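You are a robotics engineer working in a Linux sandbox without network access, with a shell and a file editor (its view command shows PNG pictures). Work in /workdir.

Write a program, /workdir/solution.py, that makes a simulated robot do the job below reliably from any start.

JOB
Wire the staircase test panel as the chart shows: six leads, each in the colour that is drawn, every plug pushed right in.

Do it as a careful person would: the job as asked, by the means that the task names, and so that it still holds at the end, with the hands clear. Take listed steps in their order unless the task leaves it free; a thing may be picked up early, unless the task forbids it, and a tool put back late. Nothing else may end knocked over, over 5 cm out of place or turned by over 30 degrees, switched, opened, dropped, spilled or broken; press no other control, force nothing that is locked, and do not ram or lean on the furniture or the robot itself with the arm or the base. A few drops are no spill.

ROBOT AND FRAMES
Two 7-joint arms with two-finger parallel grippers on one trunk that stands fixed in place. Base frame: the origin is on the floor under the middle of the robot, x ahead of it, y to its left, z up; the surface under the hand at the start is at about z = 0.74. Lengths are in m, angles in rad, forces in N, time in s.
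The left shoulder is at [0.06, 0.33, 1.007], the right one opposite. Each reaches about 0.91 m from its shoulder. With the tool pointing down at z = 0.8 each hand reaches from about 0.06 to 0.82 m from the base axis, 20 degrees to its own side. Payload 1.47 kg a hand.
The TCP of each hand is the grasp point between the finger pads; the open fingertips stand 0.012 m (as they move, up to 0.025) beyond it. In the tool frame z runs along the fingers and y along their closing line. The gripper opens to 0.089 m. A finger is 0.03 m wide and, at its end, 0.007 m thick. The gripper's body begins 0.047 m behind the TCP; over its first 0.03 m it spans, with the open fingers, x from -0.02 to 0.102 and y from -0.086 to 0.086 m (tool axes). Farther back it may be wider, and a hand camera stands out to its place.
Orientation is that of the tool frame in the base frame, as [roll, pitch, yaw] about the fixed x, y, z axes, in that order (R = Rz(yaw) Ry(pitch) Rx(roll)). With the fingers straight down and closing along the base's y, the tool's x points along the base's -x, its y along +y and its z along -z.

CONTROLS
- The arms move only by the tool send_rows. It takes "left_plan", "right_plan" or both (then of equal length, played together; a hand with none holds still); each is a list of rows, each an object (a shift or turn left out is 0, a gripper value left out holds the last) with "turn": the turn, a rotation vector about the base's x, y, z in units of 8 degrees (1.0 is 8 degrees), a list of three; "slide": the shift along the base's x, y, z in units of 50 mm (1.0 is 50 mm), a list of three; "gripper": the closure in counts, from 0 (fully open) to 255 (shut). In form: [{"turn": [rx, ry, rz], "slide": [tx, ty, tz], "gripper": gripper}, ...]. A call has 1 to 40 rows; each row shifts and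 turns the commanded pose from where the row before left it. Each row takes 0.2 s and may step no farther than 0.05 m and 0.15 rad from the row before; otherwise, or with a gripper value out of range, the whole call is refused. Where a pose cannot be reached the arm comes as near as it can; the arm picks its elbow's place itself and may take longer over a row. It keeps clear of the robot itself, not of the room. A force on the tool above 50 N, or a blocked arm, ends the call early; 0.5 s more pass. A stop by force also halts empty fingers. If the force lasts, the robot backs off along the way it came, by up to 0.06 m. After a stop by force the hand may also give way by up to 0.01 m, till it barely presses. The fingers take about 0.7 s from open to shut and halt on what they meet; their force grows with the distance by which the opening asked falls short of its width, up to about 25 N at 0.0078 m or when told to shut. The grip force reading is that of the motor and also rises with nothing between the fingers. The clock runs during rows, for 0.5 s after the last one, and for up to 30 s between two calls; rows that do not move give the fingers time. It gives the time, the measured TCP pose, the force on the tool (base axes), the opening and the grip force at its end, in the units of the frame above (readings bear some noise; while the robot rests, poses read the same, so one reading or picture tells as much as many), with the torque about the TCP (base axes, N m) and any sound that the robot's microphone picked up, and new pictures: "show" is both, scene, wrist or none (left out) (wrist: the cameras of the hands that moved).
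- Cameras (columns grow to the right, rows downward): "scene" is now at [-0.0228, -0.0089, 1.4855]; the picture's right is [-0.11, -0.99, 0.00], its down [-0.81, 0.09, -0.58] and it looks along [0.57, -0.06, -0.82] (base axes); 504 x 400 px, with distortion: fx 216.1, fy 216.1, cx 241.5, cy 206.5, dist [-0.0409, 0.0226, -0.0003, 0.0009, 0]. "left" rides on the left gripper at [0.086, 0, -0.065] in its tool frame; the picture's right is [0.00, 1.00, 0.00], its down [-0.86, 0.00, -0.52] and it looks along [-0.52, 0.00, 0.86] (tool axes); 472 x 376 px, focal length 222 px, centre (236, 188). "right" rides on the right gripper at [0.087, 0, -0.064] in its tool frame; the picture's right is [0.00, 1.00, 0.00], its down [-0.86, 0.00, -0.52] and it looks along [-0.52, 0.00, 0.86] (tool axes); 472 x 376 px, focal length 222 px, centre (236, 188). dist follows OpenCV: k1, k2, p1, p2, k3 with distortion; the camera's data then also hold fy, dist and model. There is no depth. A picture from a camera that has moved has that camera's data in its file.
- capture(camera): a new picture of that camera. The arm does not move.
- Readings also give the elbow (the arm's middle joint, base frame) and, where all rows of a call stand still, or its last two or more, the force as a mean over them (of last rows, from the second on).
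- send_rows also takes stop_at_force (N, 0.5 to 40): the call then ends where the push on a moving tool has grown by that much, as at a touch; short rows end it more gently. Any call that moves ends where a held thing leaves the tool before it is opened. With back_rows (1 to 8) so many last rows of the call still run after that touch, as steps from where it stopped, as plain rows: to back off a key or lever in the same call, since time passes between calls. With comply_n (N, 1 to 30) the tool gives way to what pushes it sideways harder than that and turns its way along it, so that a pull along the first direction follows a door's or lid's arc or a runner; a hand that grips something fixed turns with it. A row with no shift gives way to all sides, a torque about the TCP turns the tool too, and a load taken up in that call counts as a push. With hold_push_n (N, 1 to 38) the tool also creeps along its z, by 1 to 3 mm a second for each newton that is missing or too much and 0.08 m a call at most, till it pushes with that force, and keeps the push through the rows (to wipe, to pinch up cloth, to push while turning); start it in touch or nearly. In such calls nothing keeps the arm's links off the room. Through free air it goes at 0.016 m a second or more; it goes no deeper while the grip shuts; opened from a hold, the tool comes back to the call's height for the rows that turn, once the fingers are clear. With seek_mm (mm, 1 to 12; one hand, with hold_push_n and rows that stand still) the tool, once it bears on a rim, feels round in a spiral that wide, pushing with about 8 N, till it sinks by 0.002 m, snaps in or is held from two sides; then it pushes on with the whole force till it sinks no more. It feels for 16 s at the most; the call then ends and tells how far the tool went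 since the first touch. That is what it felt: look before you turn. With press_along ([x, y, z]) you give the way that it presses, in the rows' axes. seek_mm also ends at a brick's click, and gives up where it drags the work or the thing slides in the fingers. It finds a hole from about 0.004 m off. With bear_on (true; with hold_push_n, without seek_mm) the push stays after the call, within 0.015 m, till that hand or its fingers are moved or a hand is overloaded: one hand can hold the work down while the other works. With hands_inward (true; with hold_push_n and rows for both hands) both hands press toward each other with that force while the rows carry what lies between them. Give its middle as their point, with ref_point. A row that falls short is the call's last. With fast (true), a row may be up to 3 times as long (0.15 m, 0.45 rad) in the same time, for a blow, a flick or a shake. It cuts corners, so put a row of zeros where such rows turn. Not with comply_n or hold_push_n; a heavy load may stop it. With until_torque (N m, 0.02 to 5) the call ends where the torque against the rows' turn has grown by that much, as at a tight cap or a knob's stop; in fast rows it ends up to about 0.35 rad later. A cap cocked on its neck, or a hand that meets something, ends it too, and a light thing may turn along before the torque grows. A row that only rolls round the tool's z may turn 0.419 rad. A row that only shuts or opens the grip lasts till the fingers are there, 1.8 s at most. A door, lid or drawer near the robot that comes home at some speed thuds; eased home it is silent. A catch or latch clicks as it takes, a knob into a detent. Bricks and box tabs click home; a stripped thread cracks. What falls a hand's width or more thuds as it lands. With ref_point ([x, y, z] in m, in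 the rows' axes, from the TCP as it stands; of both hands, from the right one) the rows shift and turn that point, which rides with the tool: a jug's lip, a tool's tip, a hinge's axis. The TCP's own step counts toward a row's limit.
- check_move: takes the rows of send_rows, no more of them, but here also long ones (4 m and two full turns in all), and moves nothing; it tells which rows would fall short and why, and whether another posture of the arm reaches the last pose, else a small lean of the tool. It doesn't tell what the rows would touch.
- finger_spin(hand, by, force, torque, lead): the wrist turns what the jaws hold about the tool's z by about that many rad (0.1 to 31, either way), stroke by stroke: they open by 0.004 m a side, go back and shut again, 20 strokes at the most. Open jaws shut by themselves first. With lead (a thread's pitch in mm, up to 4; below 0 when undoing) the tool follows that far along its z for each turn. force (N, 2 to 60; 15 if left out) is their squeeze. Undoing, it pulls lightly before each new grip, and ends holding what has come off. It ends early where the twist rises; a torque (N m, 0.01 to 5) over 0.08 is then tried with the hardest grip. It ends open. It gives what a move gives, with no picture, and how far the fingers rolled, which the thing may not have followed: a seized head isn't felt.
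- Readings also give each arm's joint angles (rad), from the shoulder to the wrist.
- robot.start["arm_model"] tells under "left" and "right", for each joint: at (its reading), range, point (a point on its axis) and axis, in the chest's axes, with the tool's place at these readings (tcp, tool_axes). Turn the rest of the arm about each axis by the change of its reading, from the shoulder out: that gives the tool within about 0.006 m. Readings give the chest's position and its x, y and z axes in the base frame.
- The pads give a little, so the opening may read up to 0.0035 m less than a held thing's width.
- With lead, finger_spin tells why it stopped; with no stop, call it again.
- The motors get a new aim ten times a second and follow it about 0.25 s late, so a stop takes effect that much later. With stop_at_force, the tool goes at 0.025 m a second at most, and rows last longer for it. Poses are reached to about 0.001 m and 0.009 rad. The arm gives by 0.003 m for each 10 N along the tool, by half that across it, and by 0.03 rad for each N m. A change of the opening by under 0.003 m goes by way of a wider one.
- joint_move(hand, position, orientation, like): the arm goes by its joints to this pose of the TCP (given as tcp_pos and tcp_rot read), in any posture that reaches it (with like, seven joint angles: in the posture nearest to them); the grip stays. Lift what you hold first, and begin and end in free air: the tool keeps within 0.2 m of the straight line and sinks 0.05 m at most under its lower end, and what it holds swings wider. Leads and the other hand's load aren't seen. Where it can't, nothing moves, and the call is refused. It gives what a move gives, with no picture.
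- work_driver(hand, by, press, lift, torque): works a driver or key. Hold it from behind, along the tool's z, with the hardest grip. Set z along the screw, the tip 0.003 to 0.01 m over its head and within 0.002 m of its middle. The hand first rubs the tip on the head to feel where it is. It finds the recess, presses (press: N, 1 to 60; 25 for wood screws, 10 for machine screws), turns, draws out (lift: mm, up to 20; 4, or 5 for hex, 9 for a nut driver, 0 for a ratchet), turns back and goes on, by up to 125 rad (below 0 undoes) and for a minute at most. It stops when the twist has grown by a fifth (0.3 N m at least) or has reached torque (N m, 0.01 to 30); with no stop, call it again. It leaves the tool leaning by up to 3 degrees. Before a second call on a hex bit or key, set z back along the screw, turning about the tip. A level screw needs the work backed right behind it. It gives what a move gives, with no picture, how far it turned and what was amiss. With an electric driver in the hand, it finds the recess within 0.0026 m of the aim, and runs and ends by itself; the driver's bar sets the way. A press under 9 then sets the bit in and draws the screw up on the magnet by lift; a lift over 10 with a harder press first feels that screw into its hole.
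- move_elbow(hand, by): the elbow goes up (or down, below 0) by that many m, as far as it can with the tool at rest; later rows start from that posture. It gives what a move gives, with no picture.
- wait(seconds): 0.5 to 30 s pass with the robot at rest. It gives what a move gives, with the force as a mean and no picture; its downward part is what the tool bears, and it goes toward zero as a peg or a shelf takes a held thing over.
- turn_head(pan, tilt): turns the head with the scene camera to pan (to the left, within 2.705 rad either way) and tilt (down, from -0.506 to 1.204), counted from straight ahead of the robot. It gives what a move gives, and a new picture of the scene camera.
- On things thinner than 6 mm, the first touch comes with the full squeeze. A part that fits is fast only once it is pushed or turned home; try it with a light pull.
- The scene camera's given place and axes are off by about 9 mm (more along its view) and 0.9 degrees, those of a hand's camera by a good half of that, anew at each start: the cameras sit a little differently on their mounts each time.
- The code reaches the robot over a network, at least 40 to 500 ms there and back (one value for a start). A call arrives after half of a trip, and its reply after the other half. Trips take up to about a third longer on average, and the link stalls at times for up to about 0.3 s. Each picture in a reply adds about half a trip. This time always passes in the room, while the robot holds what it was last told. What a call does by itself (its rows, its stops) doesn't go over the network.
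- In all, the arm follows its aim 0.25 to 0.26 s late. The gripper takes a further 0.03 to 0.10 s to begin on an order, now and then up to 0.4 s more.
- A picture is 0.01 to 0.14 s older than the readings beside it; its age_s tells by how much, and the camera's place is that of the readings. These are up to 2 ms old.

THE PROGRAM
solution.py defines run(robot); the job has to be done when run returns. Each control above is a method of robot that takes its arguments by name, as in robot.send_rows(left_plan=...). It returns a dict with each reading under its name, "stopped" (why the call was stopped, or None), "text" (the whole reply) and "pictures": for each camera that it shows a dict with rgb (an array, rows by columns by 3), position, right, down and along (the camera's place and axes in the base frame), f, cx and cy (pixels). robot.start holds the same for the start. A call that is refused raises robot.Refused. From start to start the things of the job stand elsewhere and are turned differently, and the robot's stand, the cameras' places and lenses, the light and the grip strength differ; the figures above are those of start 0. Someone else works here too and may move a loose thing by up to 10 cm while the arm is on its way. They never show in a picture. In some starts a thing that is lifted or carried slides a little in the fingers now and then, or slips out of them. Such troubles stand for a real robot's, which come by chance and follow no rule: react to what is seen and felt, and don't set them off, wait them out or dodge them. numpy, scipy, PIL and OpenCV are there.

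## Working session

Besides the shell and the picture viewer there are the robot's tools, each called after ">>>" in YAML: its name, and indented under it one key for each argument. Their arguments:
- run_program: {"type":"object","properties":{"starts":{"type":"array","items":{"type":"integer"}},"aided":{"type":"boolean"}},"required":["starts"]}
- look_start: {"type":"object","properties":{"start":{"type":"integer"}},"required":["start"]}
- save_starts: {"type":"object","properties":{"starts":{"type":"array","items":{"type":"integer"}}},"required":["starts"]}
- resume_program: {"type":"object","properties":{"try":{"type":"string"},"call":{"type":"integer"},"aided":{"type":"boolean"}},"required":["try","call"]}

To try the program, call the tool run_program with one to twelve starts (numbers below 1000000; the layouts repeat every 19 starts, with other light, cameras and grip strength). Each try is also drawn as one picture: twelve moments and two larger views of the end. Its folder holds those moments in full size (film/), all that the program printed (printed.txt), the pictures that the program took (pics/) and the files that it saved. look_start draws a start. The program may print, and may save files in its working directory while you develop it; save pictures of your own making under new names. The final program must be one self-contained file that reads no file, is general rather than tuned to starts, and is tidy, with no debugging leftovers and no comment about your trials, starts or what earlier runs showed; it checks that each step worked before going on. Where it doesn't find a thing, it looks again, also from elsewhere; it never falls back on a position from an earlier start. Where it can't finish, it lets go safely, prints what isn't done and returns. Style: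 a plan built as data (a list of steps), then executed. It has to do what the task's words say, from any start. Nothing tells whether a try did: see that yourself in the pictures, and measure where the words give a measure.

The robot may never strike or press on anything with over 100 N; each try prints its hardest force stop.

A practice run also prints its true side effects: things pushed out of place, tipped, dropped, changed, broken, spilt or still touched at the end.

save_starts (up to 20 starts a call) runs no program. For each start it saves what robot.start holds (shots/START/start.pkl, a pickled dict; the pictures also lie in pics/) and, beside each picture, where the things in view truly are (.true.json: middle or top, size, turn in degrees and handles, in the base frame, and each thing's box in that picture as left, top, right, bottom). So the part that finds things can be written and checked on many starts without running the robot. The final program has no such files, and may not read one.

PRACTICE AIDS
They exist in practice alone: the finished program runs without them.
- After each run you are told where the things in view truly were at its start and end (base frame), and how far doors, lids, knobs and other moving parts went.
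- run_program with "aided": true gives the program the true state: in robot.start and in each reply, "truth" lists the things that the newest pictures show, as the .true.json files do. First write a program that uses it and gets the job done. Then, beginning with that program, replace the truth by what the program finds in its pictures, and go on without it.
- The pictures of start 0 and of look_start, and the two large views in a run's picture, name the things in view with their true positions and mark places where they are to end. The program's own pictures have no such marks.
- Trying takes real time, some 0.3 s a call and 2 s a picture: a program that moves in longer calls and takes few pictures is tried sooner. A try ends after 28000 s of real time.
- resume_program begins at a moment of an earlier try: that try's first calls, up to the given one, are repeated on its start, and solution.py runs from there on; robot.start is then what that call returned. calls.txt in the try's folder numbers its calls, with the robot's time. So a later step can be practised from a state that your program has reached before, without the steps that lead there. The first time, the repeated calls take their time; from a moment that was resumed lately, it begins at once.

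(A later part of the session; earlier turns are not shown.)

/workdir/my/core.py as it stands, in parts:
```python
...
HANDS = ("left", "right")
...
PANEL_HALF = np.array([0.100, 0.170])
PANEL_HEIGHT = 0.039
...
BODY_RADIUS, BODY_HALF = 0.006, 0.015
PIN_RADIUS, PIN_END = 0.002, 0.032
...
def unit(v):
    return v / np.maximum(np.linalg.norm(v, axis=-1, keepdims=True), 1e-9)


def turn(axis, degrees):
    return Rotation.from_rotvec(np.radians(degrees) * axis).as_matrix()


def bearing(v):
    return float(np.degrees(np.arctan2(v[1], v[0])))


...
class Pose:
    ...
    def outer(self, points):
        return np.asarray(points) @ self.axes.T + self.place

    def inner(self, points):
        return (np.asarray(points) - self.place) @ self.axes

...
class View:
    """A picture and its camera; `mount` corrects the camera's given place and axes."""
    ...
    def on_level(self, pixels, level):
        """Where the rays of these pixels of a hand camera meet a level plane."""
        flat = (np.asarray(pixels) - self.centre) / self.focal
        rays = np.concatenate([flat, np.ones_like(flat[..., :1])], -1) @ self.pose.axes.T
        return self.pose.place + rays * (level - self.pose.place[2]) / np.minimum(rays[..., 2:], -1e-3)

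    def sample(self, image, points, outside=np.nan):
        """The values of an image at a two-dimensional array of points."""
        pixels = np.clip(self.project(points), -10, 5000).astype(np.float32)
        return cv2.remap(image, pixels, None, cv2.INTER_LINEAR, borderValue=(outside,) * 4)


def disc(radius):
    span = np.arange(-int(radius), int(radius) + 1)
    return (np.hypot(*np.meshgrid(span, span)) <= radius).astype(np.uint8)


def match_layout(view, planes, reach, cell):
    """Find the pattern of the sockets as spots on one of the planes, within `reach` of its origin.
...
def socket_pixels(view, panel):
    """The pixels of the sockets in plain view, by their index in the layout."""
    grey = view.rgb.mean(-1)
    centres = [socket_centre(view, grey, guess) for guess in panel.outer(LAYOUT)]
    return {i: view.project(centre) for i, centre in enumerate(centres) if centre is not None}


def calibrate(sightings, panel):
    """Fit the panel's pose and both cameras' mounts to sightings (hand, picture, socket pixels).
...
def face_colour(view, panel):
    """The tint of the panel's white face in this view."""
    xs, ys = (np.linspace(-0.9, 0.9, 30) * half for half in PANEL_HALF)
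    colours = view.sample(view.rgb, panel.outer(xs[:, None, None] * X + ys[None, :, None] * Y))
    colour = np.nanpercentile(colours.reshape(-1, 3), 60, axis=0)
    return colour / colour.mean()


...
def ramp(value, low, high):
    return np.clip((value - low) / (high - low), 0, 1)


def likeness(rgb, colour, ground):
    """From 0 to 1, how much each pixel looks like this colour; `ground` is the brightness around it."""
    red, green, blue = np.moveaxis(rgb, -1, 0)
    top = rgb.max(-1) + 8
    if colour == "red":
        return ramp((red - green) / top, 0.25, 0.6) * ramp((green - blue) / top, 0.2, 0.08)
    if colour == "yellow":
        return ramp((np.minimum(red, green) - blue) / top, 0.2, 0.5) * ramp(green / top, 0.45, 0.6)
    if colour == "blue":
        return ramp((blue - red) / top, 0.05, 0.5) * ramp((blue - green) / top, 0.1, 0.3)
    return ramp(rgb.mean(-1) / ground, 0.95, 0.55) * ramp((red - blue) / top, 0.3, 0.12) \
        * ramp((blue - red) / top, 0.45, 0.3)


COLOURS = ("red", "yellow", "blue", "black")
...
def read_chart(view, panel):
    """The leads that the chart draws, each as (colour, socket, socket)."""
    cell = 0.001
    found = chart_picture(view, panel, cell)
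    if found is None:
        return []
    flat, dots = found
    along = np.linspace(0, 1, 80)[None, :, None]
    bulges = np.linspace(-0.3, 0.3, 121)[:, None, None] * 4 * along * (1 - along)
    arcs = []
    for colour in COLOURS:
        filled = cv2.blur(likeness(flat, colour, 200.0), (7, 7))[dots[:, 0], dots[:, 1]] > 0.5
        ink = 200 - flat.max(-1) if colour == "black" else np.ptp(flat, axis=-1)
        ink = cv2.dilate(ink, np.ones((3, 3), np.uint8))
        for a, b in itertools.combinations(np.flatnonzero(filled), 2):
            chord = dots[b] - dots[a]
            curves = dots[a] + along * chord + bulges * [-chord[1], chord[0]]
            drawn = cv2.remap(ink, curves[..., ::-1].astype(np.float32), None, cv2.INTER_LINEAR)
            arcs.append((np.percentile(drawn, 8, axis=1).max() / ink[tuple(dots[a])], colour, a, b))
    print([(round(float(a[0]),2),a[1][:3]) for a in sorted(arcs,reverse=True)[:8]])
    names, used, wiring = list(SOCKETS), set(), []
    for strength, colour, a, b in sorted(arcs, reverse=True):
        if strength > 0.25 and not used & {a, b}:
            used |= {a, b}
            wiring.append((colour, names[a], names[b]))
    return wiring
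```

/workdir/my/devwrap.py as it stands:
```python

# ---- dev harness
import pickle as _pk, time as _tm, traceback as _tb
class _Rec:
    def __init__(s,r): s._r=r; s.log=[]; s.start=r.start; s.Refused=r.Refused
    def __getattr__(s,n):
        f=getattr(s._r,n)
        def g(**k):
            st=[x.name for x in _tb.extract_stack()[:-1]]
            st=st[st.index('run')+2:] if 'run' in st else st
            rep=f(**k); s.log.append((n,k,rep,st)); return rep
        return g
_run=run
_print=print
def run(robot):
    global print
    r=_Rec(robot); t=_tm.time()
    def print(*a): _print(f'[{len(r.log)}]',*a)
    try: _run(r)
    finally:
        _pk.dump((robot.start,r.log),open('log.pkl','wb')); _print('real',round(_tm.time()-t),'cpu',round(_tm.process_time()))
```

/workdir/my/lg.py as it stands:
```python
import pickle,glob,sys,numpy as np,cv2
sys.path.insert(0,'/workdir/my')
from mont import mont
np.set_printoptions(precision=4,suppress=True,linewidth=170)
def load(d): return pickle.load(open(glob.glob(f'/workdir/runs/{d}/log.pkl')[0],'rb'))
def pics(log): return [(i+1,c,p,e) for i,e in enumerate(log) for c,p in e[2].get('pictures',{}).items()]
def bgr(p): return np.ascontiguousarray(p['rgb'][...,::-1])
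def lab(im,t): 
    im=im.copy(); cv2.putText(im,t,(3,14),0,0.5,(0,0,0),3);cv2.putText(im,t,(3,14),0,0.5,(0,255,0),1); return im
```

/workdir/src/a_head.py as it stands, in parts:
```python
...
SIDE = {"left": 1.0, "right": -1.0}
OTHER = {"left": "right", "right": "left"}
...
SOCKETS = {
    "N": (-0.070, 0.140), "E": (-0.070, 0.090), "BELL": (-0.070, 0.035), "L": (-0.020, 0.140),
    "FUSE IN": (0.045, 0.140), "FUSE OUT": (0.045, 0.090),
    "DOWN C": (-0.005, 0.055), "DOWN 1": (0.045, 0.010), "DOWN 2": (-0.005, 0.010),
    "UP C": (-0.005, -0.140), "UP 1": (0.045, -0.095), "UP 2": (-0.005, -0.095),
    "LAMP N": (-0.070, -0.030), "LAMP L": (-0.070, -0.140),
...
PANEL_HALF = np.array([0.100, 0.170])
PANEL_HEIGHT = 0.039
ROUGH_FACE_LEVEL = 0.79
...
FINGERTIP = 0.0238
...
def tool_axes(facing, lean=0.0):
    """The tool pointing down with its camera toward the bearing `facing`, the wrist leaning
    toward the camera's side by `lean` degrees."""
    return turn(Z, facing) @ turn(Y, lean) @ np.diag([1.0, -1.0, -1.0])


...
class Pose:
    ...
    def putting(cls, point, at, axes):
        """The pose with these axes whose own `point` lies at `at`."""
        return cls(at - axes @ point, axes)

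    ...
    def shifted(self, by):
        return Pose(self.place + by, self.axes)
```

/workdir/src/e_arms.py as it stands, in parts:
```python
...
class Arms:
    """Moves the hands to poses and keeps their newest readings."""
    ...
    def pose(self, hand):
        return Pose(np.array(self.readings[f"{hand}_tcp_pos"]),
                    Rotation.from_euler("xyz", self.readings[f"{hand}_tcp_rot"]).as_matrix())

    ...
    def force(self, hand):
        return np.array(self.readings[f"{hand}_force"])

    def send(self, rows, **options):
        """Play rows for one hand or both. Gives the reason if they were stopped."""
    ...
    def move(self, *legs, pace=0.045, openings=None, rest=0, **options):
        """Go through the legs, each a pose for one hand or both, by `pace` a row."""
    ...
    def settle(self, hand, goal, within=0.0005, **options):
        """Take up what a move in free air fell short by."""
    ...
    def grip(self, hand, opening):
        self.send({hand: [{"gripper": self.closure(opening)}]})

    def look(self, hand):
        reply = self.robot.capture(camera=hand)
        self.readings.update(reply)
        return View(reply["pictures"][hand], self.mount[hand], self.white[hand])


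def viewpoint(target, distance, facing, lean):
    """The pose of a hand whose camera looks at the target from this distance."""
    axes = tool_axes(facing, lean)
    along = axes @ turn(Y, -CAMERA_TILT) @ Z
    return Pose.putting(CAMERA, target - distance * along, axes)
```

View /workdir/my/a.png

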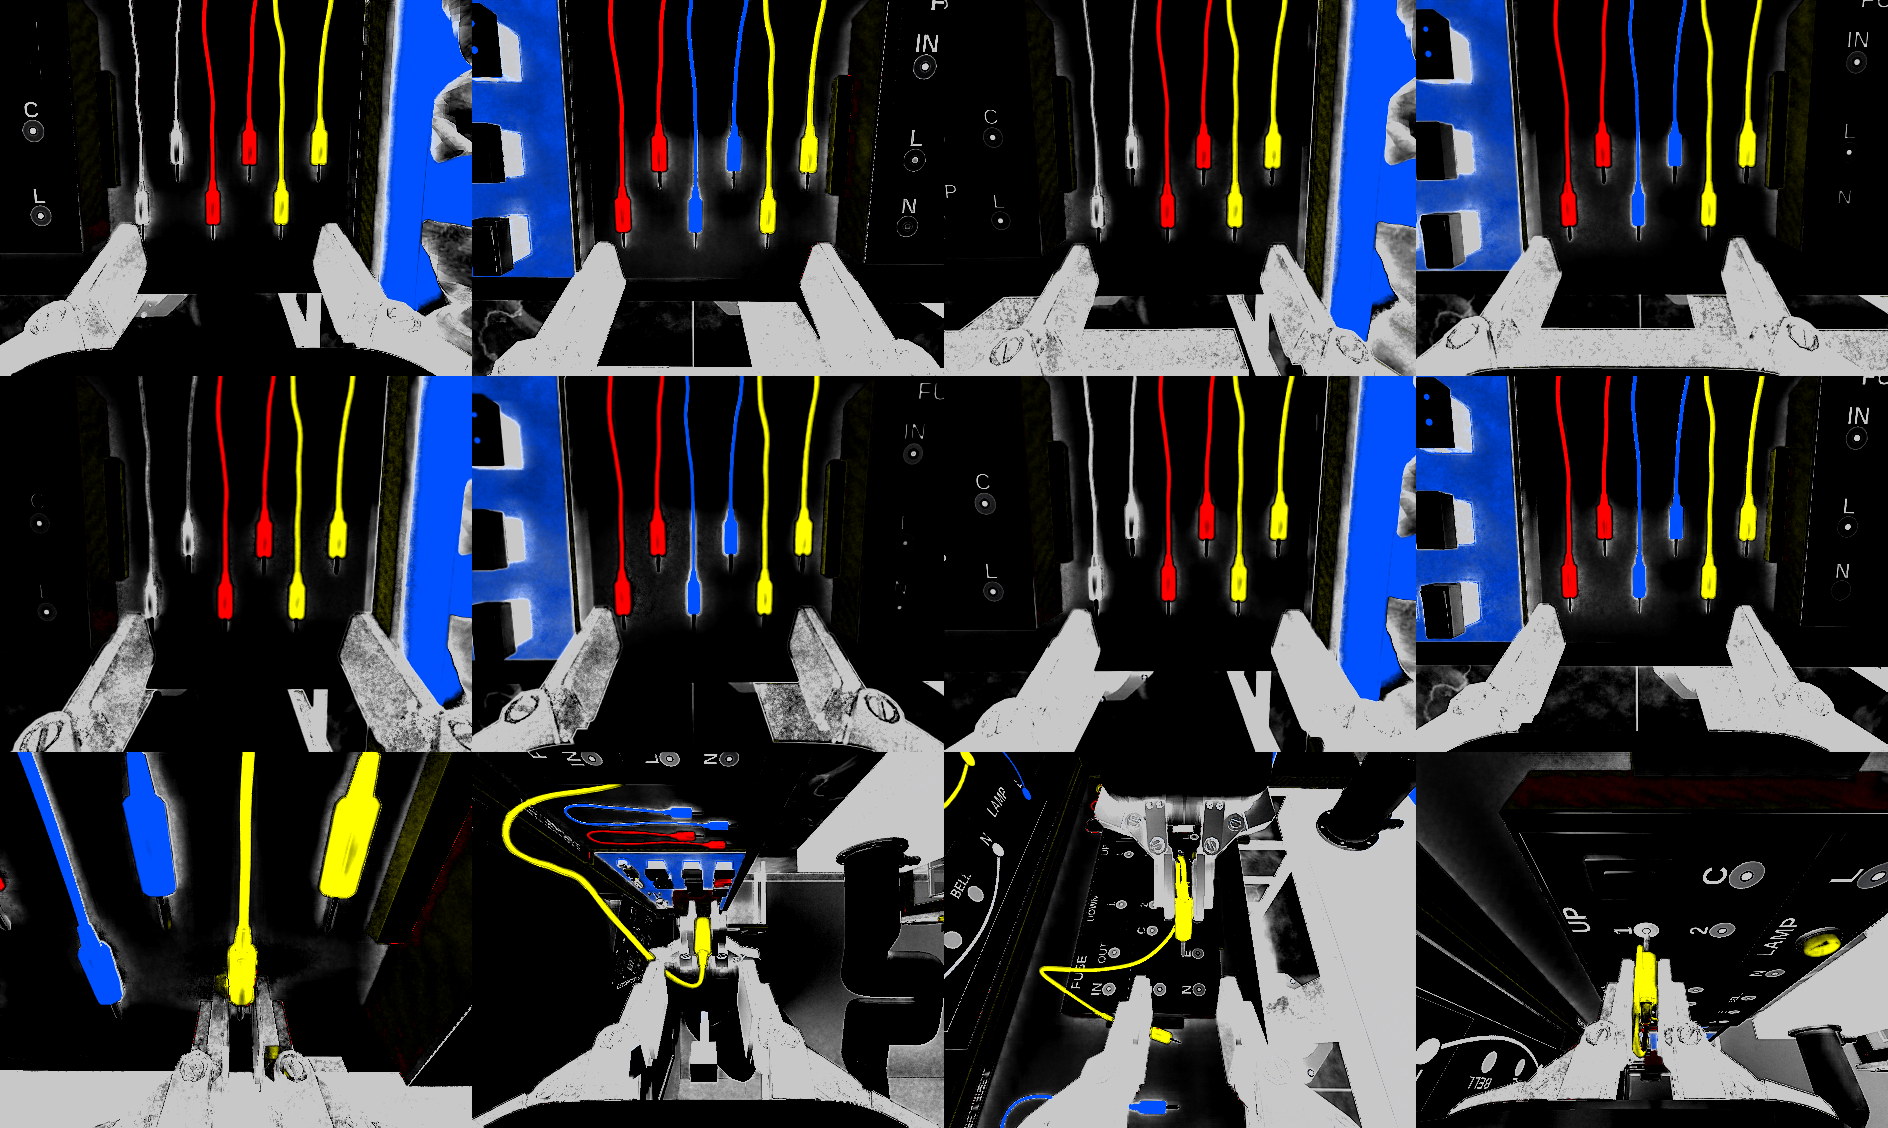

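```bash
cd /workdir; python3 - <<'E'
s=open('src/c_chart.py').read()
s=s.replace("strength > 0.25","strength > 0.2")
s=s.replace('''    return ramp(rgb.mean(-1) / ground, 0.95, 0.55) * ramp((red - blue) / top, 0.3, 0.12) \\
        * ramp((blue - red) / top, 0.45, 0.3)''','''    return ramp(rgb.mean(-1), 135, 95) * ramp((red - blue) / top, 0.3, 0.15) * ramp((blue - red) / top, 0.45, 0.3)''')
s=s.replace("def likeness(rgb, colour, ground):","def likeness(rgb, colour):").replace("this colour; `ground` is the brightness around it.","this colour.").replace("colour, 200.0)","colour)")
open('src/c_chart.py','w').write(s)
E
cat > src/d_plug.py <<'E'

# ---------------------------------------------------------------- finding plugs

@dataclass
class Plug:
    """The middle of a plug's body and the way its pin points; or arrays of them."""
    centre: np.ndarray
    axis: np.ndarray
    match: float = 0.0

    def point(self, along):
        return self.centre + along * self.axis

    def within(self, pose):
        return Plug(pose.inner(self.centre), self.axis @ pose.axes, self.match)

    def out_of(self, pose):
        return Plug(pose.outer(self.centre), self.axis @ pose.axes.T, self.match)


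def outline_table():
    """Points of a plug's outline: (along, across, depth on the rim, outward along, outward across)."""
    rows = [(along, side * radius, 0, 0, side) for side in (-1, 1)
            for along, radius in [(a, BODY_RADIUS) for a in np.linspace(-0.012, 0.013, 7)]
            + [(-0.020, 0.003), (-0.024, 0.0025)]]
    for end, acrosses in ((1, (-0.0045, -0.003, -0.0025, 0, 0.0025, 0.003, 0.0045)), (-1, (-0.0048, 0.0048) * 2)):
        rows += [(end * BODY_HALF, a, end * np.sqrt(BODY_RADIUS ** 2 - a ** 2), end, 0) for a in acrosses]
    return np.array(rows)


OUTLINE = outline_table()
PIN_STATIONS = PIN_END + np.array([-0.011, -0.008, -0.005, -0.0025, 0.002])


class Evidence:
    """What a view shows of plugs of one colour."""

    def __init__(self, view, colour):
        self.view = view
        rgb = view.rgb
        self.like = likeness(rgb, colour)
        self.strength = -1.6 * np.log(rgb[..., 0] + 12) if colour == "black" else self.like
        self.shade = np.log(rgb + 25)

    def match(self, plugs, spreads):
        """For each plug of an array, how well its outline lies on edges `spreads` pixels wide."""
        view = self.view
        centre, axis = plugs.centre[:, None], plugs.axis[:, None]
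        ray = centre - view.pose.place
        pixel = np.linalg.norm(ray, axis=-1, keepdims=True) / view.focal[0]
        across = unit(np.cross(ray, axis))
        ahead = unit(np.cross(across, ray))
        rim = np.cross(across, axis) * np.sign((ray * axis).sum(-1, keepdims=True))
        a, b, c, d, e = OUTLINE.T[:, :, None]
        points, outward = centre + a * axis + b * across + c * rim, (d * ahead + e * across) * pixel
        body = 0
        for spread in spreads:
            inside, outside = points - spread * outward, points + spread * outward
            step = np.nan_to_num(view.sample(self.strength, inside) - view.sample(self.strength, outside))
            body = body + np.clip(step, -0.3, 1) * np.sqrt(view.sample(self.like, inside, 0.0))
        pin = centre + PIN_STATIONS[:, None] * axis
        beside = [view.sample(self.shade, pin + side * (PIN_RADIUS + 1.3 * pixel) * across, 0.0) for side in (-1, 1)]
        on = [view.sample(self.shade, pin + side * 0.6 * PIN_RADIUS * across, 0.0) for side in (-1, 0, 1)]
        contrast = np.min([np.mean([np.abs(o - s).max(-1) for o in on], 0) for s in beside], 0)
        return 0.8 * body.mean(1) / len(spreads) + 0.2 * np.tanh(3 * contrast) @ [0.2, 0.2, 0.3, 0.3, -0.3]


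def fit_plug(evidence, guess, reach, swing, pull=0.0):
    """The plug that matches all the evidence best. Its middle may go by combinations of the rows
    of `reach`, its axis by those of `swing`; `pull` is the price of going that far from the guess."""
    reach, swing = np.reshape(reach, (-1, 3)), np.reshape(swing, (-1, 3))
    count = len(reach) + len(swing)

    def plugs(v):
        return Plug(guess.centre + v[..., :len(reach)] @ reach, unit(guess.axis + v[..., len(reach):] @ swing))

    random = np.random.default_rng(0)
    pool = random.normal(size=(1500, count)) * random.uniform(0, 0.8, size=(1500, 1))
    for size in 0.3 * 0.7 ** np.arange(9):
        spreads = (1.5, 3.0) if size > 0.15 else (0.8, 2.0)
        match = np.mean([item.match(plugs(pool), spreads) for item in evidence], 0)
        order = np.argsort(pull * np.linalg.norm(pool, axis=1) - match)[:20]
        best = pool[order]
        pool = np.r_[best, np.repeat(best, 15, 0) + size * random.normal(size=(300, count))]
    found = plugs(best[0])
    found.match = float(match[order[0]])
    return found


def resting_level(panel, place):
    """The height of the surface under a place: the panel's face or the mat."""
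    return panel.place[2] - (0 if (np.abs(panel.inner(place)[:2]) < PANEL_HALF).all() else PANEL_HEIGHT)


def lying_plugs(evidence, panel):
    """The plugs that lie on the mat or the panel, the clearest first."""
    view = evidence.view
    bulk = cv2.GaussianBlur(evidence.like, (0, 0), 3.5)
    peaks = ((bulk > 0.55) & (bulk >= cv2.dilate(bulk, disc(7)) - 0.002)).astype(np.uint8)
    pixels = cv2.connectedComponentsWithStats(peaks)[3][1:]
    yaws, alongs, acrosses = (g.reshape(-1, 1) for g in np.meshgrid(
        np.radians(np.arange(0, 360, 12)), np.linspace(-0.012, 0.012, 9), np.linspace(-0.003, 0.003, 5)))
    axes = np.cos(yaws) * X + np.sin(yaws) * Y
    found = []
    for pixel in pixels:
        level = resting_level(panel, view.on_level(pixel, panel.place[2] + BODY_RADIUS))
        place = view.on_level(pixel, level + BODY_RADIUS)
        if (np.abs(panel.inner(place)[:2]) > WORK_HALF).any():
            continue
        trials = Plug(place + alongs * axes + acrosses * np.cross(Z, axes), axes)
        match = evidence.match(trials, (1.5, 3.0))
        if match.max() > 0.25:
            guess = Plug(trials.centre[match.argmax()], axes[match.argmax()])
            found.append(fit_plug([evidence], guess, [0.003 * X, 0.003 * Y], 0.2 * np.cross(Z, guess.axis)))
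    plugs = []
    for plug in sorted(found, key=lambda plug: -plug.match):
        if plug.match > PLAIN_MATCH and all(np.linalg.norm(plug.centre - other.centre) > 0.012 for other in plugs):
            plugs.append(plug)
    return plugs


WORK_HALF = np.array([0.20, 0.50])
PLAIN_MATCH = 0.2
E
cat src/a_head.py src/b_panel.py src/c_chart.py src/d_plug.py src/e_arms.py > my/core.py; python3 my/t3.py | cut -c1-60,190-
cat > my/t5.py <<'E'
import sys,time; sys.path.insert(0,'my')
from lg import *
from core import *
C={0:(0.467,-0.105),1:(.417,-.104),10:(.567,-.054),11:(.467,-.055),14:(.517,-.054)}
for s in C:
    st,L=load(f'005_start{s}'); P=pics(L); pan=Pose(np.array([*C[s],0.79]),np.eye(3))
    S=[]
    V=[P[k] for k in(1,2,3,4,6,7,8,9)]
    for i,h,p,e in V:
        v=View(p); sc,q=match_layout(v,[Pose(pan.place,turn(Z,a)) for a in np.arange(-4,4.1,1)],(0.04,0.04),0.0015); px=socket_pixels(v,q)
        if px:S.append((h,p,px))
    pan,m,mis=calibrate(S,pan)
    S=[(h,p,socket_pixels(View(p,m[h]),pan)) for i,h,p,e in V]+[(h,st['pictures'][h],socket_pixels(View(st['pictures'][h],m[h]),pan)) for h in HANDS]
    pan,m,mis=calibrate([x for x in S if x[2]],pan); print(s,[len(x[2]) for x in S],pan.place,round(mis,3))
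    T=np.array([t['centre'] for t in st['truth'] if 'plug' in t['name']])
    for a,b in((2,5),(7,10)):
        h=P[a][1]; w=face_colour(View(P[a][2]),pan); v=View(P[b][2],m[h],w); t=time.time()
        out=[]
        for c in COLOURS:
            for p in lying_plugs(Evidence(v,c),pan):
                d=p.centre-T[np.linalg.norm(T-p.centre,axis=1).argmin()]
                out.append(f'{c[:3]} {p.match:.2f} {(d[:2]*1e3).round(1)} {bearing(-p.axis):.0f}')
        print('   ',' | '.join(out),round(time.time()-t,1))
E
python3 my/t5.py
```

```text
[('black', 'N', 'LAMP N'), ('blue', 'UP C', 'LAMP L'), ('red
[('black', 'N', 'LAMP N'), ('blue', 'UP C', 'LAMP L'), ('red
[('black', 'N', 'LAMP N'), ('blue', 'UP C', 'LAMP L'), ('red
[('black', 'N', 'LAMP N'), ('blue', 'UP C', 'LAMP L'), ('red
[('black', 'N', 'LAMP N'), ('blue', 'UP C', 'LAMP L'), ('red
0 [13, 14, 13, 12, 14, 14, 13, 11, 11, 14] [ 0.4673 -0.1053  0.7916] 0.078
    red 0.86 [3.3 0.1] 0 | red 0.85 [3.8 0.1] 0 | yel 0.82 [3.2 0.6] -0 | yel 0.77 [3.9 0.2] -0 | blu 0.42 [ -85.7 -138.5] -41 | blu 0.33 [ 20.5 -94. ] 15 | bla 0.82 [ 3.8 65.6] 1 | bla 0.82 [ 3.4 65.9] -1 | bla 0.71 [-109.7  -18. ] -164 | bla 0.64 [-100.5  162.3] -61 | bla 0.59 [-99.2 -34.2] -176 | bla 0.48 [-109.   -74.2] 159 | bla 0.48 [ 58.5 123.5] -169 | bla 0.45 [-26.5  85.2] 124 | bla 0.45 [ -3.9 125.6] -175 | bla 0.42 [-88.8  -0.8] 96 | bla 0.42 [-79.2 -57.5] -84 | bla 0.41 [-89.7  68.1] 108 | bla 0.41 [ -99.9 -114.7] -111 | bla 0.40 [-87.7 127.9] -180 | bla 0.39 [  14.3 -118.9] 52 | bla 0.32 [43.4 95.9] -179 | bla 0.32 [ 62.  103.5] 168 | bla 0.31 [-87.   84.6] 86 | bla 0.28 [  32.3 -113.1] -147 | bla 0.27 [ -37.8 -101.1] -18 | bla 0.26 [101.  -68.4] -14 | bla 0.26 [ -0.8 -64.9] -24 | bla 0.25 [-88.3  33. ] 83 3.2
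    red 0.89 [ 3.2 -0.3] 0 | red 0.87 [ 4.3 -0.6] 1 | yel 0.81 [3.  0.1] 0 | yel 0.76 [3.9 0.1] 1 | blu 0.91 [ 3.6 -0. ] 0 | blu 0.88 [ 4.4 -0.2] 0 | blu 0.34 [-39.  54.] -2 | blu 0.32 [100.1 120.1] -175 | blu 0.31 [-49.7  66.6] 97 | blu 0.30 [-49.5  89.8] -96 | blu 0.29 [119.7 118.9] 105 | blu 0.29 [119.4  98.2] 107 | blu 0.25 [ 16.  108.5] -27 | blu 0.23 [83.3 95.5] 47 | bla 0.55 [52.9 93.9] 6 | bla 0.54 [ 79.1 121.7] -0 | bla 0.51 [-14.2  94. ] 175 | bla 0.46 [ -9.6 -57.6] -175 | bla 0.44 [ 53.1 -58.8] -168 | bla 0.43 [-106.6 -113.2] 28 | bla 0.43 [-90.6 -97.6] -166 | bla 0.43 [ -91.1 -177.5] -113 | bla 0.36 [-87.1  25.7] 106 | bla 0.32 [-69.7 -85.3] -136 | bla 0.32 [-117.2  -52.5] -157 | bla 0.31 [-24.5  14.8] -64 | bla 0.29 [115.5 -58. ] 21 | bla 0.28 [-98.1  99.5] 36 | bla 0.28 [-21.9 -18.7] -116 | bla 0.27 [-112.2   54.9] -16 | bla 0.27 [-29.4   2.1] 175 | bla 0.27 [-29.6  -3.5] -174 | bla 0.26 [ 18.2 -12.5] 20 | bla 0.25 [ -0.8 -15. ] 10 3.9
1 [13, 14, 13, 12, 13, 14, 13, 12, 9, 14] [ 0.417  -0.1041  0.7918] 0.068
    red 0.85 [2.9 0.8] -0 | red 0.80 [3.6 0.6] 0 | yel 0.81 [3.  1.4] -1 | yel 0.76 [3.7 1. ] 0 | blu 0.36 [ -66.2 -141.3] -160 | blu 0.27 [ 18.1 -81.3] 93 | bla 0.81 [58. 33.] -1 | bla 0.75 [ 3.9 66.7] -1 | bla 0.67 [-106.8  -11.7] -164 | bla 0.50 [-89.3 152.4] -81 | bla 0.47 [ 58.2 124.7] -170 | bla 0.47 [-93.2 166.2] 117 | bla 0.46 [-128.4  -52.6] 15 | bla 0.44 [ -4.9 126.2] -176 | bla 0.44 [-74.4  77.6] -7 | bla 0.41 [-125.7  139.3] 59 | bla 0.41 [-87.8   5.6] 93 | bla 0.40 [22.7 65.9] -4 | bla 0.39 [-126.8  -93.2] -55 | bla 0.39 [-43.8  83.6] -147 | bla 0.37 [-124.   159.1] 132 | bla 0.35 [-120.2  126.1] -34 | bla 0.35 [-120.6   11.5] 55 | bla 0.35 [-45.8 -49.8] -145 | bla 0.34 [-88.7 120.3] 170 | bla 0.33 [60.7 95.7] -9 | bla 0.33 [42.2 61.3] 177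 | bla 0.33 [99.2 59.5] -178 | bla 0.33 [ 87.9 104.8] 12 | bla 0.31 [-81.3 -32.2] -28 | bla 0.31 [-118.9  -80.3] 41 | bla 0.30 [47.2 62.5] 1 | bla 0.30 [102.3 -31.1] 169 | bla 0.29 [23.9 96. ] -168 | bla 0.29 [-99.  219.7] -175 | bla 0.28 [  33.2 -108.6] 49 | bla 0.27 [111.9 -69. ] -133 | bla 0.27 [-89.4  68.7] 107 | bla 0.26 [-88.3  53.3] 90 | bla 0.25 [ 63.2 -31.3] 168 | bla 0.24 [ 76.6 -31.4] 12 | bla 0.24 [-22.5 -31.2] 168 | bla 0.22 [-48.5 -94.6] -10 4.5
    red 0.83 [4.7 0.4] -1 | red 0.83 [4.1 0.6] -0 | yel 0.78 [3.7 1.2] 1 | yel 0.76 [4.7 0.9] 1 | blu 0.86 [4.2 0.8] -0 | blu 0.84 [4.5 0.7] -0 | blu 0.28 [ 15.5 127.1] -43 | blu 0.28 [126.7 100.3] 102 | blu 0.28 [100.9 119.2] -43 | blu 0.27 [132.2 161.3] 94 | bla 0.62 [-116.9  112.7] -62 | bla 0.56 [ 79.9 123.3] 5 | bla 0.56 [52.7 94.8] 5 | bla 0.49 [ -90.3 -174.8] -112 | bla 0.44 [-113.2  -87. ] 83 | bla 0.42 [-87.7   3.2] -84 | bla 0.41 [ 52.8 -58.7] -165 | bla 0.41 [-13.3  99.6] 147 | bla 0.40 [-106.3   79.7] -178 | bla 0.36 [-107.8   -1.3] -72 | bla 0.34 [-99.9 -17.5] -161 | bla 0.33 [-123.4   29.8] -106 | bla 0.29 [-85.3 -54.3] 103 | bla 0.24 [-86.6 -13.7] -86 3.0
10 [14, 14, 13, 12, 13, 14, 12, 11, 13, 14] [ 0.567  -0.0543  0.7914] 0.07
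    red 0.83 [3.4 0.8] -0 | red 0.82 [3.5 0.2] 0 | yel 0.79 [3.4 1.2] -0 | yel 0.75 [3.8 0.6] -0 | blu 0.36 [ -62.9 -141.8] -160 | blu 0.26 [ 37.6 -80.9] -94 | bla 0.84 [ 3.2 66.3] 1 | bla 0.74 [ 3.9 66.4] -2 | bla 0.65 [-122.2  158.4] -56 | bla 0.50 [ -4.2 125.8] -175 | bla 0.50 [-108.7  123.5] -121 | bla 0.48 [ 58.7 123.7] -169 | bla 0.48 [-100.6   68.2] 177 | bla 0.46 [-88.3  54.2] 93 | bla 0.44 [-93.4 125. ] -24 | bla 0.44 [-119.7 -144.8] -1 | bla 0.43 [-121.9 -100.2] 167 | bla 0.42 [-32.5  85. ] 152 | bla 0.41 [-125.9  -33.8] -30 | bla 0.38 [31.1 63.9] -0 | bla 0.37 [-79.1 117.4] -38 | bla 0.36 [115.5  98. ] -167 | bla 0.36 [46.6 96.5] 180 | bla 0.35 [-105.2  158.3] 5 | bla 0.34 [-50.9  97.9] -48 | bla 0.34 [-33.5 -58.2] -144 | bla 0.34 [62.7 95.3] -10 | bla 0.33 [30.1 62.8] -179 | bla 0.33 [117.6  57.6] -17 | bla 0.31 [129.7 -71.9] -118 | bla 0.31 [-130.6  182.6] 53 | bla 0.30 [-81.8 -87.2] -170 | bla 0.30 [110.9 -30.3] 170 | bla 0.29 [148.1 -22.7] 78 | bla 0.29 [60.5 65.5] 180 | bla 0.29 [ 76.3 103.2] -178 | bla 0.28 [66.1 61.5] -12 | bla 0.28 [  28.6 -116.4] 39 | bla 0.27 [-92.8 -62.2] -66 | bla 0.27 [-116.1   -6.5] 77 | bla 0.27 [-97.8 208. ] -173 | bla 0.26 [ 61.2 -31. ] 12 | bla 0.26 [-30.5  -2.3] -174 | bla 0.26 [ 36.3 -31.4] 167 | bla 0.26 [-40.3 -94.8] -9 | bla 0.25 [ 22.7 -30.9] 169 | bla 0.23 [-55.8 -73.1] -166 | bla 0.22 [-30.9   1.1] -178 5.4
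    red 0.84 [ 4.3 -0.1] 0 | red 0.84 [3.5 0.5] -1 | yel 0.78 [4.4 0.7] 0 | yel 0.77 [4.2 0.9] 2 | yel 0.27 [56.3 -1.9] -174 | blu 0.86 [3.6 0.6] 1 | blu 0.84 [4.6 0.4] 0 | blu 0.29 [ 15.4 109.4] -27 | blu 0.28 [124.2 100. ] 100 | blu 0.25 [-43.6  87.9] -63 | blu 0.23 [83.  96.6] 50 | bla 0.52 [52.6 95.7] 11 | bla 0.48 [ 78.7 122.9] -5 | bla 0.48 [ -9.2 -58.7] -168 | bla 0.46 [-57.8 -59.7] -167 | bla 0.45 [ 53.8 -58.2] -167 | bla 0.43 [-116.6  109.7] -34 | bla 0.41 [-34.4  28.2] -152 | bla 0.39 [-12.2 100.8] 142 | bla 0.35 [-95.4  89.3] 161 | bla 0.35 [-33.9  44. ] 135 | bla 0.32 [-65.6 -74.4] -156 | bla 0.32 [ -95.5 -171.1] -168 | bla 0.31 [-114.5 -100.6] 57 | bla 0.31 [-117.1  -12.3] -29 | bla 0.30 [-38.1 -43. ] 131 | bla 0.29 [-111.5  125.7] -171 | bla 0.29 [-67.   65.3] -62 | bla 0.26 [-97.5 126.9] -18 | bla 0.25 [ -0.3 -13.4] 12 | bla 0.23 [-25.8 -11.9] -157 3.9
11 [13, 14, 11, 12, 13, 14, 12, 11, 12, 14] [ 0.4675 -0.0552  0.7918] 0.091
    red 0.79 [ 3.  -0.1] -0 | red 0.75 [ 4.3 -0.2] -0 | yel 0.77 [3.3 0.4] 1 | yel 0.71 [ 4.4 -0. ] 1 | blu 0.30 [ 31.5 -85.2] 85 | blu 0.29 [ -26.4 -111.8] 25 | bla 0.71 [ 3.5 65.7] -1 | bla 0.63 [ 5.1 65.4] -1 | bla 0.58 [-97.1  -6.7] -160 | bla 0.44 [-113.9 -130.7] 178 | bla 0.41 [ 58.6 122.2] -168 | bla 0.41 [ -3.8 125. ] -176 | bla 0.40 [-89.6 136.2] -26 | bla 0.39 [-114.1  137.3] 6 | bla 0.39 [-119.6  -27. ] -32 | bla 0.38 [-101.9   81.4] 141 | bla 0.37 [-111.  -118.6] 115 | bla 0.37 [-120.4   92.7] -35 | bla 0.36 [-25.9  85.5] 122 | bla 0.36 [-125.5 -157.1] 157 | bla 0.32 [-120.3  -80.4] 35 | bla 0.32 [-85.7  43.7] -102 | bla 0.31 [-119.1  193.9] 32 | bla 0.31 [-76.4 -57.7] 13 | bla 0.31 [-74.5 121.8] 170 | bla 0.30 [-48.1  96.5] -116 | bla 0.29 [ -78.  -157.3] 168 | bla 0.29 [-86.5  60.5] -79 | bla 0.28 [32.9 94.5] -170 | bla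 0.28 [105.8 -34.2] -179 | bla 0.27 [-22.3 -66.1] -124 | bla 0.27 [-76.4  82.4] 140 | bla 0.26 [-104.5  -80. ] -21 | bla 0.26 [-54.6 112. ] -50 | bla 0.26 [ -98.9 -122.9] 39 | bla 0.26 [42.2 60.4] -173 | bla 0.25 [46.6 95.8] 179 | bla 0.24 [67.  60.6] -169 4.3
    red 0.79 [3.9 0.1] -0 | red 0.78 [ 4.6 -0.5] 0 | yel 0.75 [3.9 0.3] 1 | yel 0.74 [4.6 0.2] 1 | blu 0.85 [3.9 0.2] -0 | blu 0.77 [4.9 0. ] -0 | blu 0.29 [100.9 120.2] -171 | blu 0.29 [ 15. 131.] -173 | blu 0.28 [134.4  99.5] 100 | blu 0.27 [141.6 146.4] -16 | bla 0.60 [-102.5 -122.4] -128 | bla 0.57 [ 79.7 122.3] 4 | bla 0.54 [-99.6 104.2] 126 | bla 0.53 [53.2 93.6] 5 | bla 0.50 [-13.5  93.3] 175 | bla 0.47 [-87.7  -9.6] -83 | bla 0.47 [-109.9   37.5] -34 | bla 0.44 [-91.3  70.7] 6 | bla 0.43 [ -89.8 -186.9] -106 | bla 0.42 [ -9.6 -59.5] -169 | bla 0.42 [-99.4  -3.9] -167 | bla 0.41 [-123.  -12.] -149 | bla 0.41 [ 53.7 -60.2] -165 | bla 0.41 [-58.8 -60.3] -168 | bla 0.36 [-73.5 -85.1] 26 | bla 0.34 [-46.   11.6] -5 | bla 0.32 [-87.8 -86.1] 176 | bla 0.30 [-24.3  24. ] 114 | bla 0.29 [-86.   25.7] -10 | bla 0.29 [-11.1  26.5] 89 | bla 0.29 [-73.5 -41.4] -143 | bla 0.28 [-40.3  91.8] -157 | bla 0.28 [-86.9   3.2] -99 | bla 0.28 [-70.3  19.3] 145 | bla 0.28 [-38.5 -62.1] 49 | bla 0.25 [-129.7  -52. ] -26 | bla 0.25 [-27.3 -41.4] 129 | bla 0.23 [-92.2 -74.3] 53 | bla 0.23 [-129.1  -33.6] -25 4.5
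14 [13, 14, 13, 12, 12, 14, 13, 11, 12, 14] [ 0.5167 -0.0544  0.7913] 0.048
    red 0.84 [2.1 0.6] 0 | red 0.81 [2.9 0.3] 1 | yel 0.81 [2.1 1.1] -1 | yel 0.76 [2.8 0.7] 1 | blu 0.32 [ -50.8 -115.9] 30 | blu 0.29 [ 25.7 -95. ] 164 | bla 0.89 [57.3 32.6] -1 | bla 0.84 [ 2.9 66.1] 1 | bla 0.66 [-99.6  -7.2] -157 | bla 0.58 [-119.8  155.8] 121 | bla 0.55 [-99.8 -26.3] -176 | bla 0.46 [ 57.  123.6] -168 | bla 0.44 [-118.   122.5] -80 | bla 0.44 [ -5.4 125.8] -176 | bla 0.43 [-125.4 -104. ] -144 | bla 0.40 [-88.5   8.3] 89 | bla 0.36 [60.7 95.3] -10 | bla 0.33 [25.6 95.6] -167 | bla 0.32 [91.5 67.7] 168 | bla 0.32 [ 74.5 103.9] 175 | bla 0.30 [104.4  58.9] -13 | bla 0.30 [64.7 68.7] 174 | bla 0.30 [ 91.2 -29.8] 172 | bla 0.30 [64.6 61.3] -11 | bla 0.29 [-28.2   1.3] 177 | bla 0.29 [14.9 73.7] -107 | bla 0.28 [-26.4  15.8] 133 | bla 0.27 [95.9 96.9] 10 | bla 0.26 [-99.7 208.2] -169 | bla 0.25 [ 71.3 -30.6] 13 3.7
    red 0.86 [2.6 0.7] -0 | red 0.85 [3.  0.3] -0 | yel 0.79 [2.5 1.2] -0 | yel 0.79 [3.2 0.8] -0 | blu 0.90 [2.6 0.7] -0 | blu 0.86 [3.3 0.4] 0 | blu 0.29 [ 13.9 127.4] -39 | blu 0.28 [100.1 115.3] -1 | blu 0.28 [126.  101.1] 86 | blu 0.26 [-52.   88.7] -95 | blu 0.22 [83.4 98.2] 51 | bla 0.57 [ -92.5 -171.2] -112 | bla 0.56 [ 79.1 123.7] 4 | bla 0.54 [51.  94.3] -3 | bla 0.50 [-59.5 -59.1] -170 | bla 0.50 [-10.8 -57.1] -175 | bla 0.48 [-99.3 -76.2] 128 | bla 0.48 [ 51.2 -58.7] -165 | bla 0.44 [-25.6 101. ] 30 | bla 0.42 [-86.3  70.3] -28 | bla 0.42 [ 67.1 136.2] -84 | bla 0.40 [-84.3 -76.7] 24 | bla 0.37 [ -98.6 -119.2] -27 | bla 0.33 [-35.   31.9] 153 | bla 0.31 [-70.6  57.3] -51 | bla 0.29 [-34.2 -30. ] 169 | bla 0.27 [-30.1  -2.7] -174 | bla 0.26 [-27.6  -2.2] -174 | bla 0.25 [ -1.8 -13.7] 12 | bla 0.24 [20.6  1.9] -3 4.0
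```

```bash
cd /workdir; sed -i 's/^PLAIN_MATCH = 0.2/PLAIN_MATCH = 0.6/; s/^WORK_HALF = .*/WORK_HALF = np.array([0.125, 0.41])/' src/d_plug.py; sed -i 's/^PANEL_HEIGHT = 0.039/PANEL_HEIGHT = 0.0395/' src/a_head.py
cat > my/exp2.py <<'E'
SLANT=10.0
IN_GIVER=Plug(np.array([0.018,0,FINGERTIP-0.0057]),-X)
_u=turn(Y,SLANT)@Z
IN_TAKER=Plug(FINGERTIP*Z+0.000*_u,_u)
class Job:
    def __init__(s,robot):
        s.robot=robot; s.arms=Arms(robot)
    def survey(s):
        arms=s.arms; robot=s.robot
        planes=[Pose(np.array([0.5,0,ROUGH_FACE_LEVEL]),turn(Z,a)) for a in range(-45,46,3)]
        sc,panel=max((match_layout(View(p),planes,(0.25,0.4),0.003) for p in robot.start['pictures'].values()),key=lambda t:t[0])
        c=panel.place
        park={h:Pose(np.array([0.42,c[1]+SIDE[h]*0.33,1.02]),tool_axes(-SIDE[h]*140)) for h in HANDS}
        arms.move({'left':park['left']})
        S=[];V=[]
        for h in('right','left'):
            k=SIDE[h]
            for d,f,l in[(0.24,-k*130,-15),(0.22,-k*20,-45),(0.2,k*75,20)]:
                arms.move({h:viewpoint(c,d,f,l)},rest=1)
                v=arms.look(h); V.append((h,v.picture))
                sc,p=match_layout(v,[Pose(c,turn(Z,a)@panel.axes) for a in np.arange(-4,4.1,1)],(0.04,0.04),0.0015)
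                px=socket_pixels(v,p)
                if len(px)>3:S.append((h,v.picture,px))
            arms.white[h]=face_colour(View(V[-2][1]),panel)
            arms.move({h:viewpoint(np.array([c[0]-0.05,c[1]+k*0.29,0.758]),0.2,0,-25)})
        panel,m,mis=calibrate(S,panel)
        S=[(h,p,socket_pixels(View(p,m[h]),panel)) for h,p in V+[(h,robot.start['pictures'][h]) for h in HANDS]]
        s.panel,arms.mount,mis=calibrate([x for x in S if x[2]],panel); print(s.panel.place.round(4),mis)
        _pk.dump((s.panel.place,s.panel.axes,arms.mount,arms.white),open('cal.pkl','wb'))
    def pick(s,h,colour,at,wait={}):
        a=s.arms
        a.move({h:viewpoint(at,0.19,0,-10),**wait},openings={h:0.024},rest=1)
        v=a.look(h); P=lying_plugs(Evidence(v,colour),s.panel)
        for o in wait: a.look(o)
        p=min(P,key=lambda p:np.linalg.norm(p.centre-at)); print('plug',colour,((p.centre-at)*1e3).round(),round(bearing(-p.axis)),round(p.match,2))
        g=Pose.putting(IN_GIVER.centre,p.centre,tool_axes(bearing(-p.axis)))
        a.move({h:g.shifted(0.06*Z)},{h:g.shifted(0.02*Z)})
        a.settle(h,g.shifted(0.02*Z),0.0012)
        a.move({h:g},pace=0.006,stop_at_force=8)
        a.grip(h,0)
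        a.move({h:g.shifted(0.1*Z)},pace=0.03,rest=1); a.look(h)
    def give(s,h,at): return Pose.putting(IN_GIVER.centre,at,tool_axes(-SIDE[h]*90,-40))
    def take(s,h,at,lean=60): return Pose.putting(IN_TAKER.centre,at,tool_axes(SIDE[h]*90,lean))
    def hand(s,g,at):
        a=s.arms;t=OTHER[g]
        sh=np.array([0.06,SIDE[t]*0.33,1.007])
        while True:
            T=s.take(t,at); z=T.axes[:,2]; d=T.place-0.247*z-sh; ax=d@z
            if np.hypot(ax,np.linalg.norm(d-ax*z)-0.076)<0.62: break
            at=at+0.01*SIDE[t]*Y
        G=s.give(g,at)
        a.move({g:G,t:T.shifted(-0.05*z+0.035*Z)},openings={t:0.032},rest=1)
        a.look(g);a.look(t)
        T=T.shifted(a.pose(g).place-G.place)
        a.move({t:T},pace=0.02)
        a.grip(t,0); a.grip(g,0.03)
        a.move({g:G.shifted(-0.06*G.axes[:,2])},rest=1); a.look(g)
        return at
    def sock(s,n): return s.panel.outer([*SOCKETS[n],0])
    def insert(s,t,n):
        a=s.arms; S=s.sock(n); g=OTHER[t]
        at=lambda hgt: s.take(t,S+(PIN_END+hgt)*Z,SLANT)
        a.move({t:at(0.025),g:s.give(g,S+SIDE[g]*0.17*Y+0.12*Z)},pace=0.03,rest=1)
        a.look(t);a.look(g)
        a.move({t:at(0.004)},pace=0.015); a.settle(t,at(0.004))
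        a.move({t:at(-0.007)},pace=0.002,stop_at_force=5)
        dep=lambda: round((at(0).place-a.pose(t).place)[2]*1e3,1)
        d1=dep()
        if d1<3:
            a.send({t:[{}]*10},hold_push_n=10,seek_mm=5,press_along=[0,0,-1]); print('seek',a.readings['text'].split('\n')[-1][:200]); a.aim[t]=a.pose(t)
        a.move({t:a.pose(t).shifted(-0.025*Z)},pace=0.003,stop_at_force=20); d2=dep()
        a.send({t:[{}]*10},hold_push_n=25,press_along=[0,0,-1],comply_n=3); d3=dep(); print(n,'depth',d1,d2,d3,a.force(t))
        a.aim[t]=a.pose(t)
        a.grip(t,0.026); a.look(t)
        a.move({t:at(0.0).shifted(-0.1*at(0).axes[:,2])},pace=0.03,rest=1); a.look(t)
    def lead(s,g,colour,p1,p2,n1,n2,drape):
        a=s.arms;t=OTHER[g];k=SIDE[g]; drape=np.array([*drape,0.])
        p1,p2=(s.panel.outer([x-0.464,y+0.105,-0.0335]) for x,y in(p1,p2))
        H=np.array([p2[0]+0.03,p2[1]+k*0.03,0.925])
        W=np.array([min(H[0],0.5),np.clip(H[1]-k*0.2,-0.15,0.15),0.98])
        a.move({g:Pose(np.array([p1[0],p1[1],0.98]),tool_axes(0,-10)),t:s.take(t,W,50)})
        s.pick(g,colour,p1)
        H=s.hand(g,H)
        W=np.array([H[0]+0.02,k*min(k*H[1],k*p2[1]-0.115),0.91])
        a.move({t:s.take(t,W,50)})
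        s.pick(g,colour,p2,{t:s.take(t,W,50)})
        S1,S2=s.sock(n1),s.sock(n2)
        up=lambda p,z: np.array([p[0],p[1],z])
        a.move({t:s.take(t,up(W,1.02)-k*0.05*Y,40),g:s.give(g,up(W,1.02)+k*0.14*Y)},
               {t:s.take(t,up(S1,1.02),30),g:s.give(g,up(S1,1.02)+k*0.19*Y)},
               {t:s.take(t,up(S1,0.92),SLANT),g:s.give(g,up(S1,1.0)+k*0.19*Y)},pace=0.035)
        s.insert(t,n1)
        a.move({t:s.take(t,up(S1,1.0)-k*0.05*Y,50),g:s.give(g,up(S1,0.98)+k*0.17*Y)})
        s.hand(g,up(S2,0.97)+0.03*drape+k*0.05*Y)
        M=(S1+S2)/2
        a.move({g:s.give(g,up(S2,1.0)+k*0.22*Y)},{t:s.take(t,up(M,0.92)+0.09*drape,25)},{t:s.take(t,up(S2,0.89),SLANT)},pace=0.03)
        s.insert(t,n2)
        a.move({t:viewpoint(s.panel.place,0.3,SIDE[t]*60,-25),g:s.give(g,up(s.panel.place,1.0)+k*0.3*Y)},rest=1); a.look(t)
def run(robot):
    j=Job(robot); j.survey()
    j.lead('left','yellow',(0.448,0.098),(0.393,0.132),'UP 1','DOWN 1',(1,0))
    j.lead('right','black',(0.394,-0.31),(0.449,-0.344),'N','LAMP N',(-1,0))
E
cat src/a_head.py src/b_panel.py src/c_chart.py src/d_plug.py src/e_arms.py my/exp2.py my/devwrap.py > solution.py
```

```text
(no output)
```

>>> run_program:
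  starts: [0]
  aided: true

```text
start 0: the program crashed; ended at 161 s after 88 calls; force stops 0; side effects: none; picture: runs/006_start0/film.png
truly, at the start (base frame, m): red test lead middle [0.538, 0.25, 0.754]; red plug middle [0.393, 0.264, 0.758], turned -90.0 degrees; red plug middle [0.448, 0.23, 0.758], turned -90.0 degrees; red test lead middle [0.539, -0.39, 0.754]; red plug middle [0.394, -0.376, 0.758], turned -90.0 degrees; red plug middle [0.449, -0.41, 0.758], turned -90.0 degrees; yellow test lead middle [0.538, 0.118, 0.754]; yellow plug middle [0.393, 0.132, 0.758], turned -90.0 degrees; yellow plug middle [0.448, 0.098, 0.758], turned -90.0 degrees; yellow test lead middle [0.538, -0.454, 0.754]; yellow plug middle [0.394, -0.44, 0.758], turned -90.0 degrees; yellow plug middle [0.449, -0.474, 0.758], turned -90.0 degrees; blue test lead middle [0.538, 0.184, 0.754]; blue plug middle [0.393, 0.198, 0.758], turned -90.0 degrees; blue plug middle [0.448, 0.164, 0.758], turned -90.0 degrees; black test lead middle [0.539, -0.324, 0.754]
truly, at the end (base frame, m): red test lead middle [0.538, 0.25, 0.754]; red plug middle [0.393, 0.264, 0.759], turned -90.0 degrees; red plug middle [0.448, 0.23, 0.759], turned -90.0 degrees; red test lead middle [0.539, -0.39, 0.754]; red plug middle [0.394, -0.376, 0.759], turned -90.0 degrees; red plug middle [0.449, -0.41, 0.759], turned -90.0 degrees; yellow test lead middle [0.584, -0.223, 0.798]; yellow plug middle [0.514, -0.097, 0.812], turned 161.0 degrees; yellow plug middle [0.494, -0.264, 0.81], turned 119.0 degrees; yellow test lead middle [0.538, -0.454, 0.754]; yellow plug middle [0.394, -0.44, 0.759], turned -90.0 degrees; yellow plug middle [0.449, -0.474, 0.759], turned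 -90.0 degrees; blue test lead middle [0.538, 0.183, 0.754]; blue plug middle [0.393, 0.198, 0.759], turned -90.0 degrees; blue plug middle [0.448, 0.164, 0.759], turned -90.0 degrees; staircase test panel middle [0.486, -0.192, 0.788], turned -95.0 degrees
[15] [ 0.4673 -0.1052  0.7914] 0.07357713841184932
[18] plug yellow [ 2. -0.  0.] -1 0.67
[36] plug yellow [-3.  1.  0.] -43 0.64
[52] seek head pan, tilt: [-0.112, 0.956]
[54] UP 1 depth 1.9 20.6 20.7 [-1.5 -2.6 25. ]
[77] seek stopped in row 10 (right hand): it sank and bears again, or is held from two sides; the commanded pose is now the measured one
[79] DOWN 1 depth -0.6 16.5 17.0 [-0.7 -2.8 24.4]
real 348 cpu 6
Traceback (most recent call last):
  File "solution.py", line 617, in run
    try: _run(r)
         ~~~~^^^
  File "solution.py", line 598, in run
    j.lead('right','black',(0.394,-0.31),(0.449,-0.344),'N','LAMP N',(-1,0))
    ~~~~~~^^^^^^^^^^^^^^^^^^^^^^^^^^^^^^^^^^^^^^^^^^^^^^^^^^^^^^^^^^^^^^^^^^
  File "solution.py", line 578, in lead
    s.pick(g,colour,p1)
    ~~~~~~^^^^^^^^^^^^^
  File "solution.py", line 531, in pick
    p=min(P,key=lambda p:np.linalg.norm(p.centre-at)); print('plug',colour,((p.centre-at)*1e3).round(),round(bearing(-p.axis)),round(p.match,2))
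ValueError: min() iterable argument is empty
```

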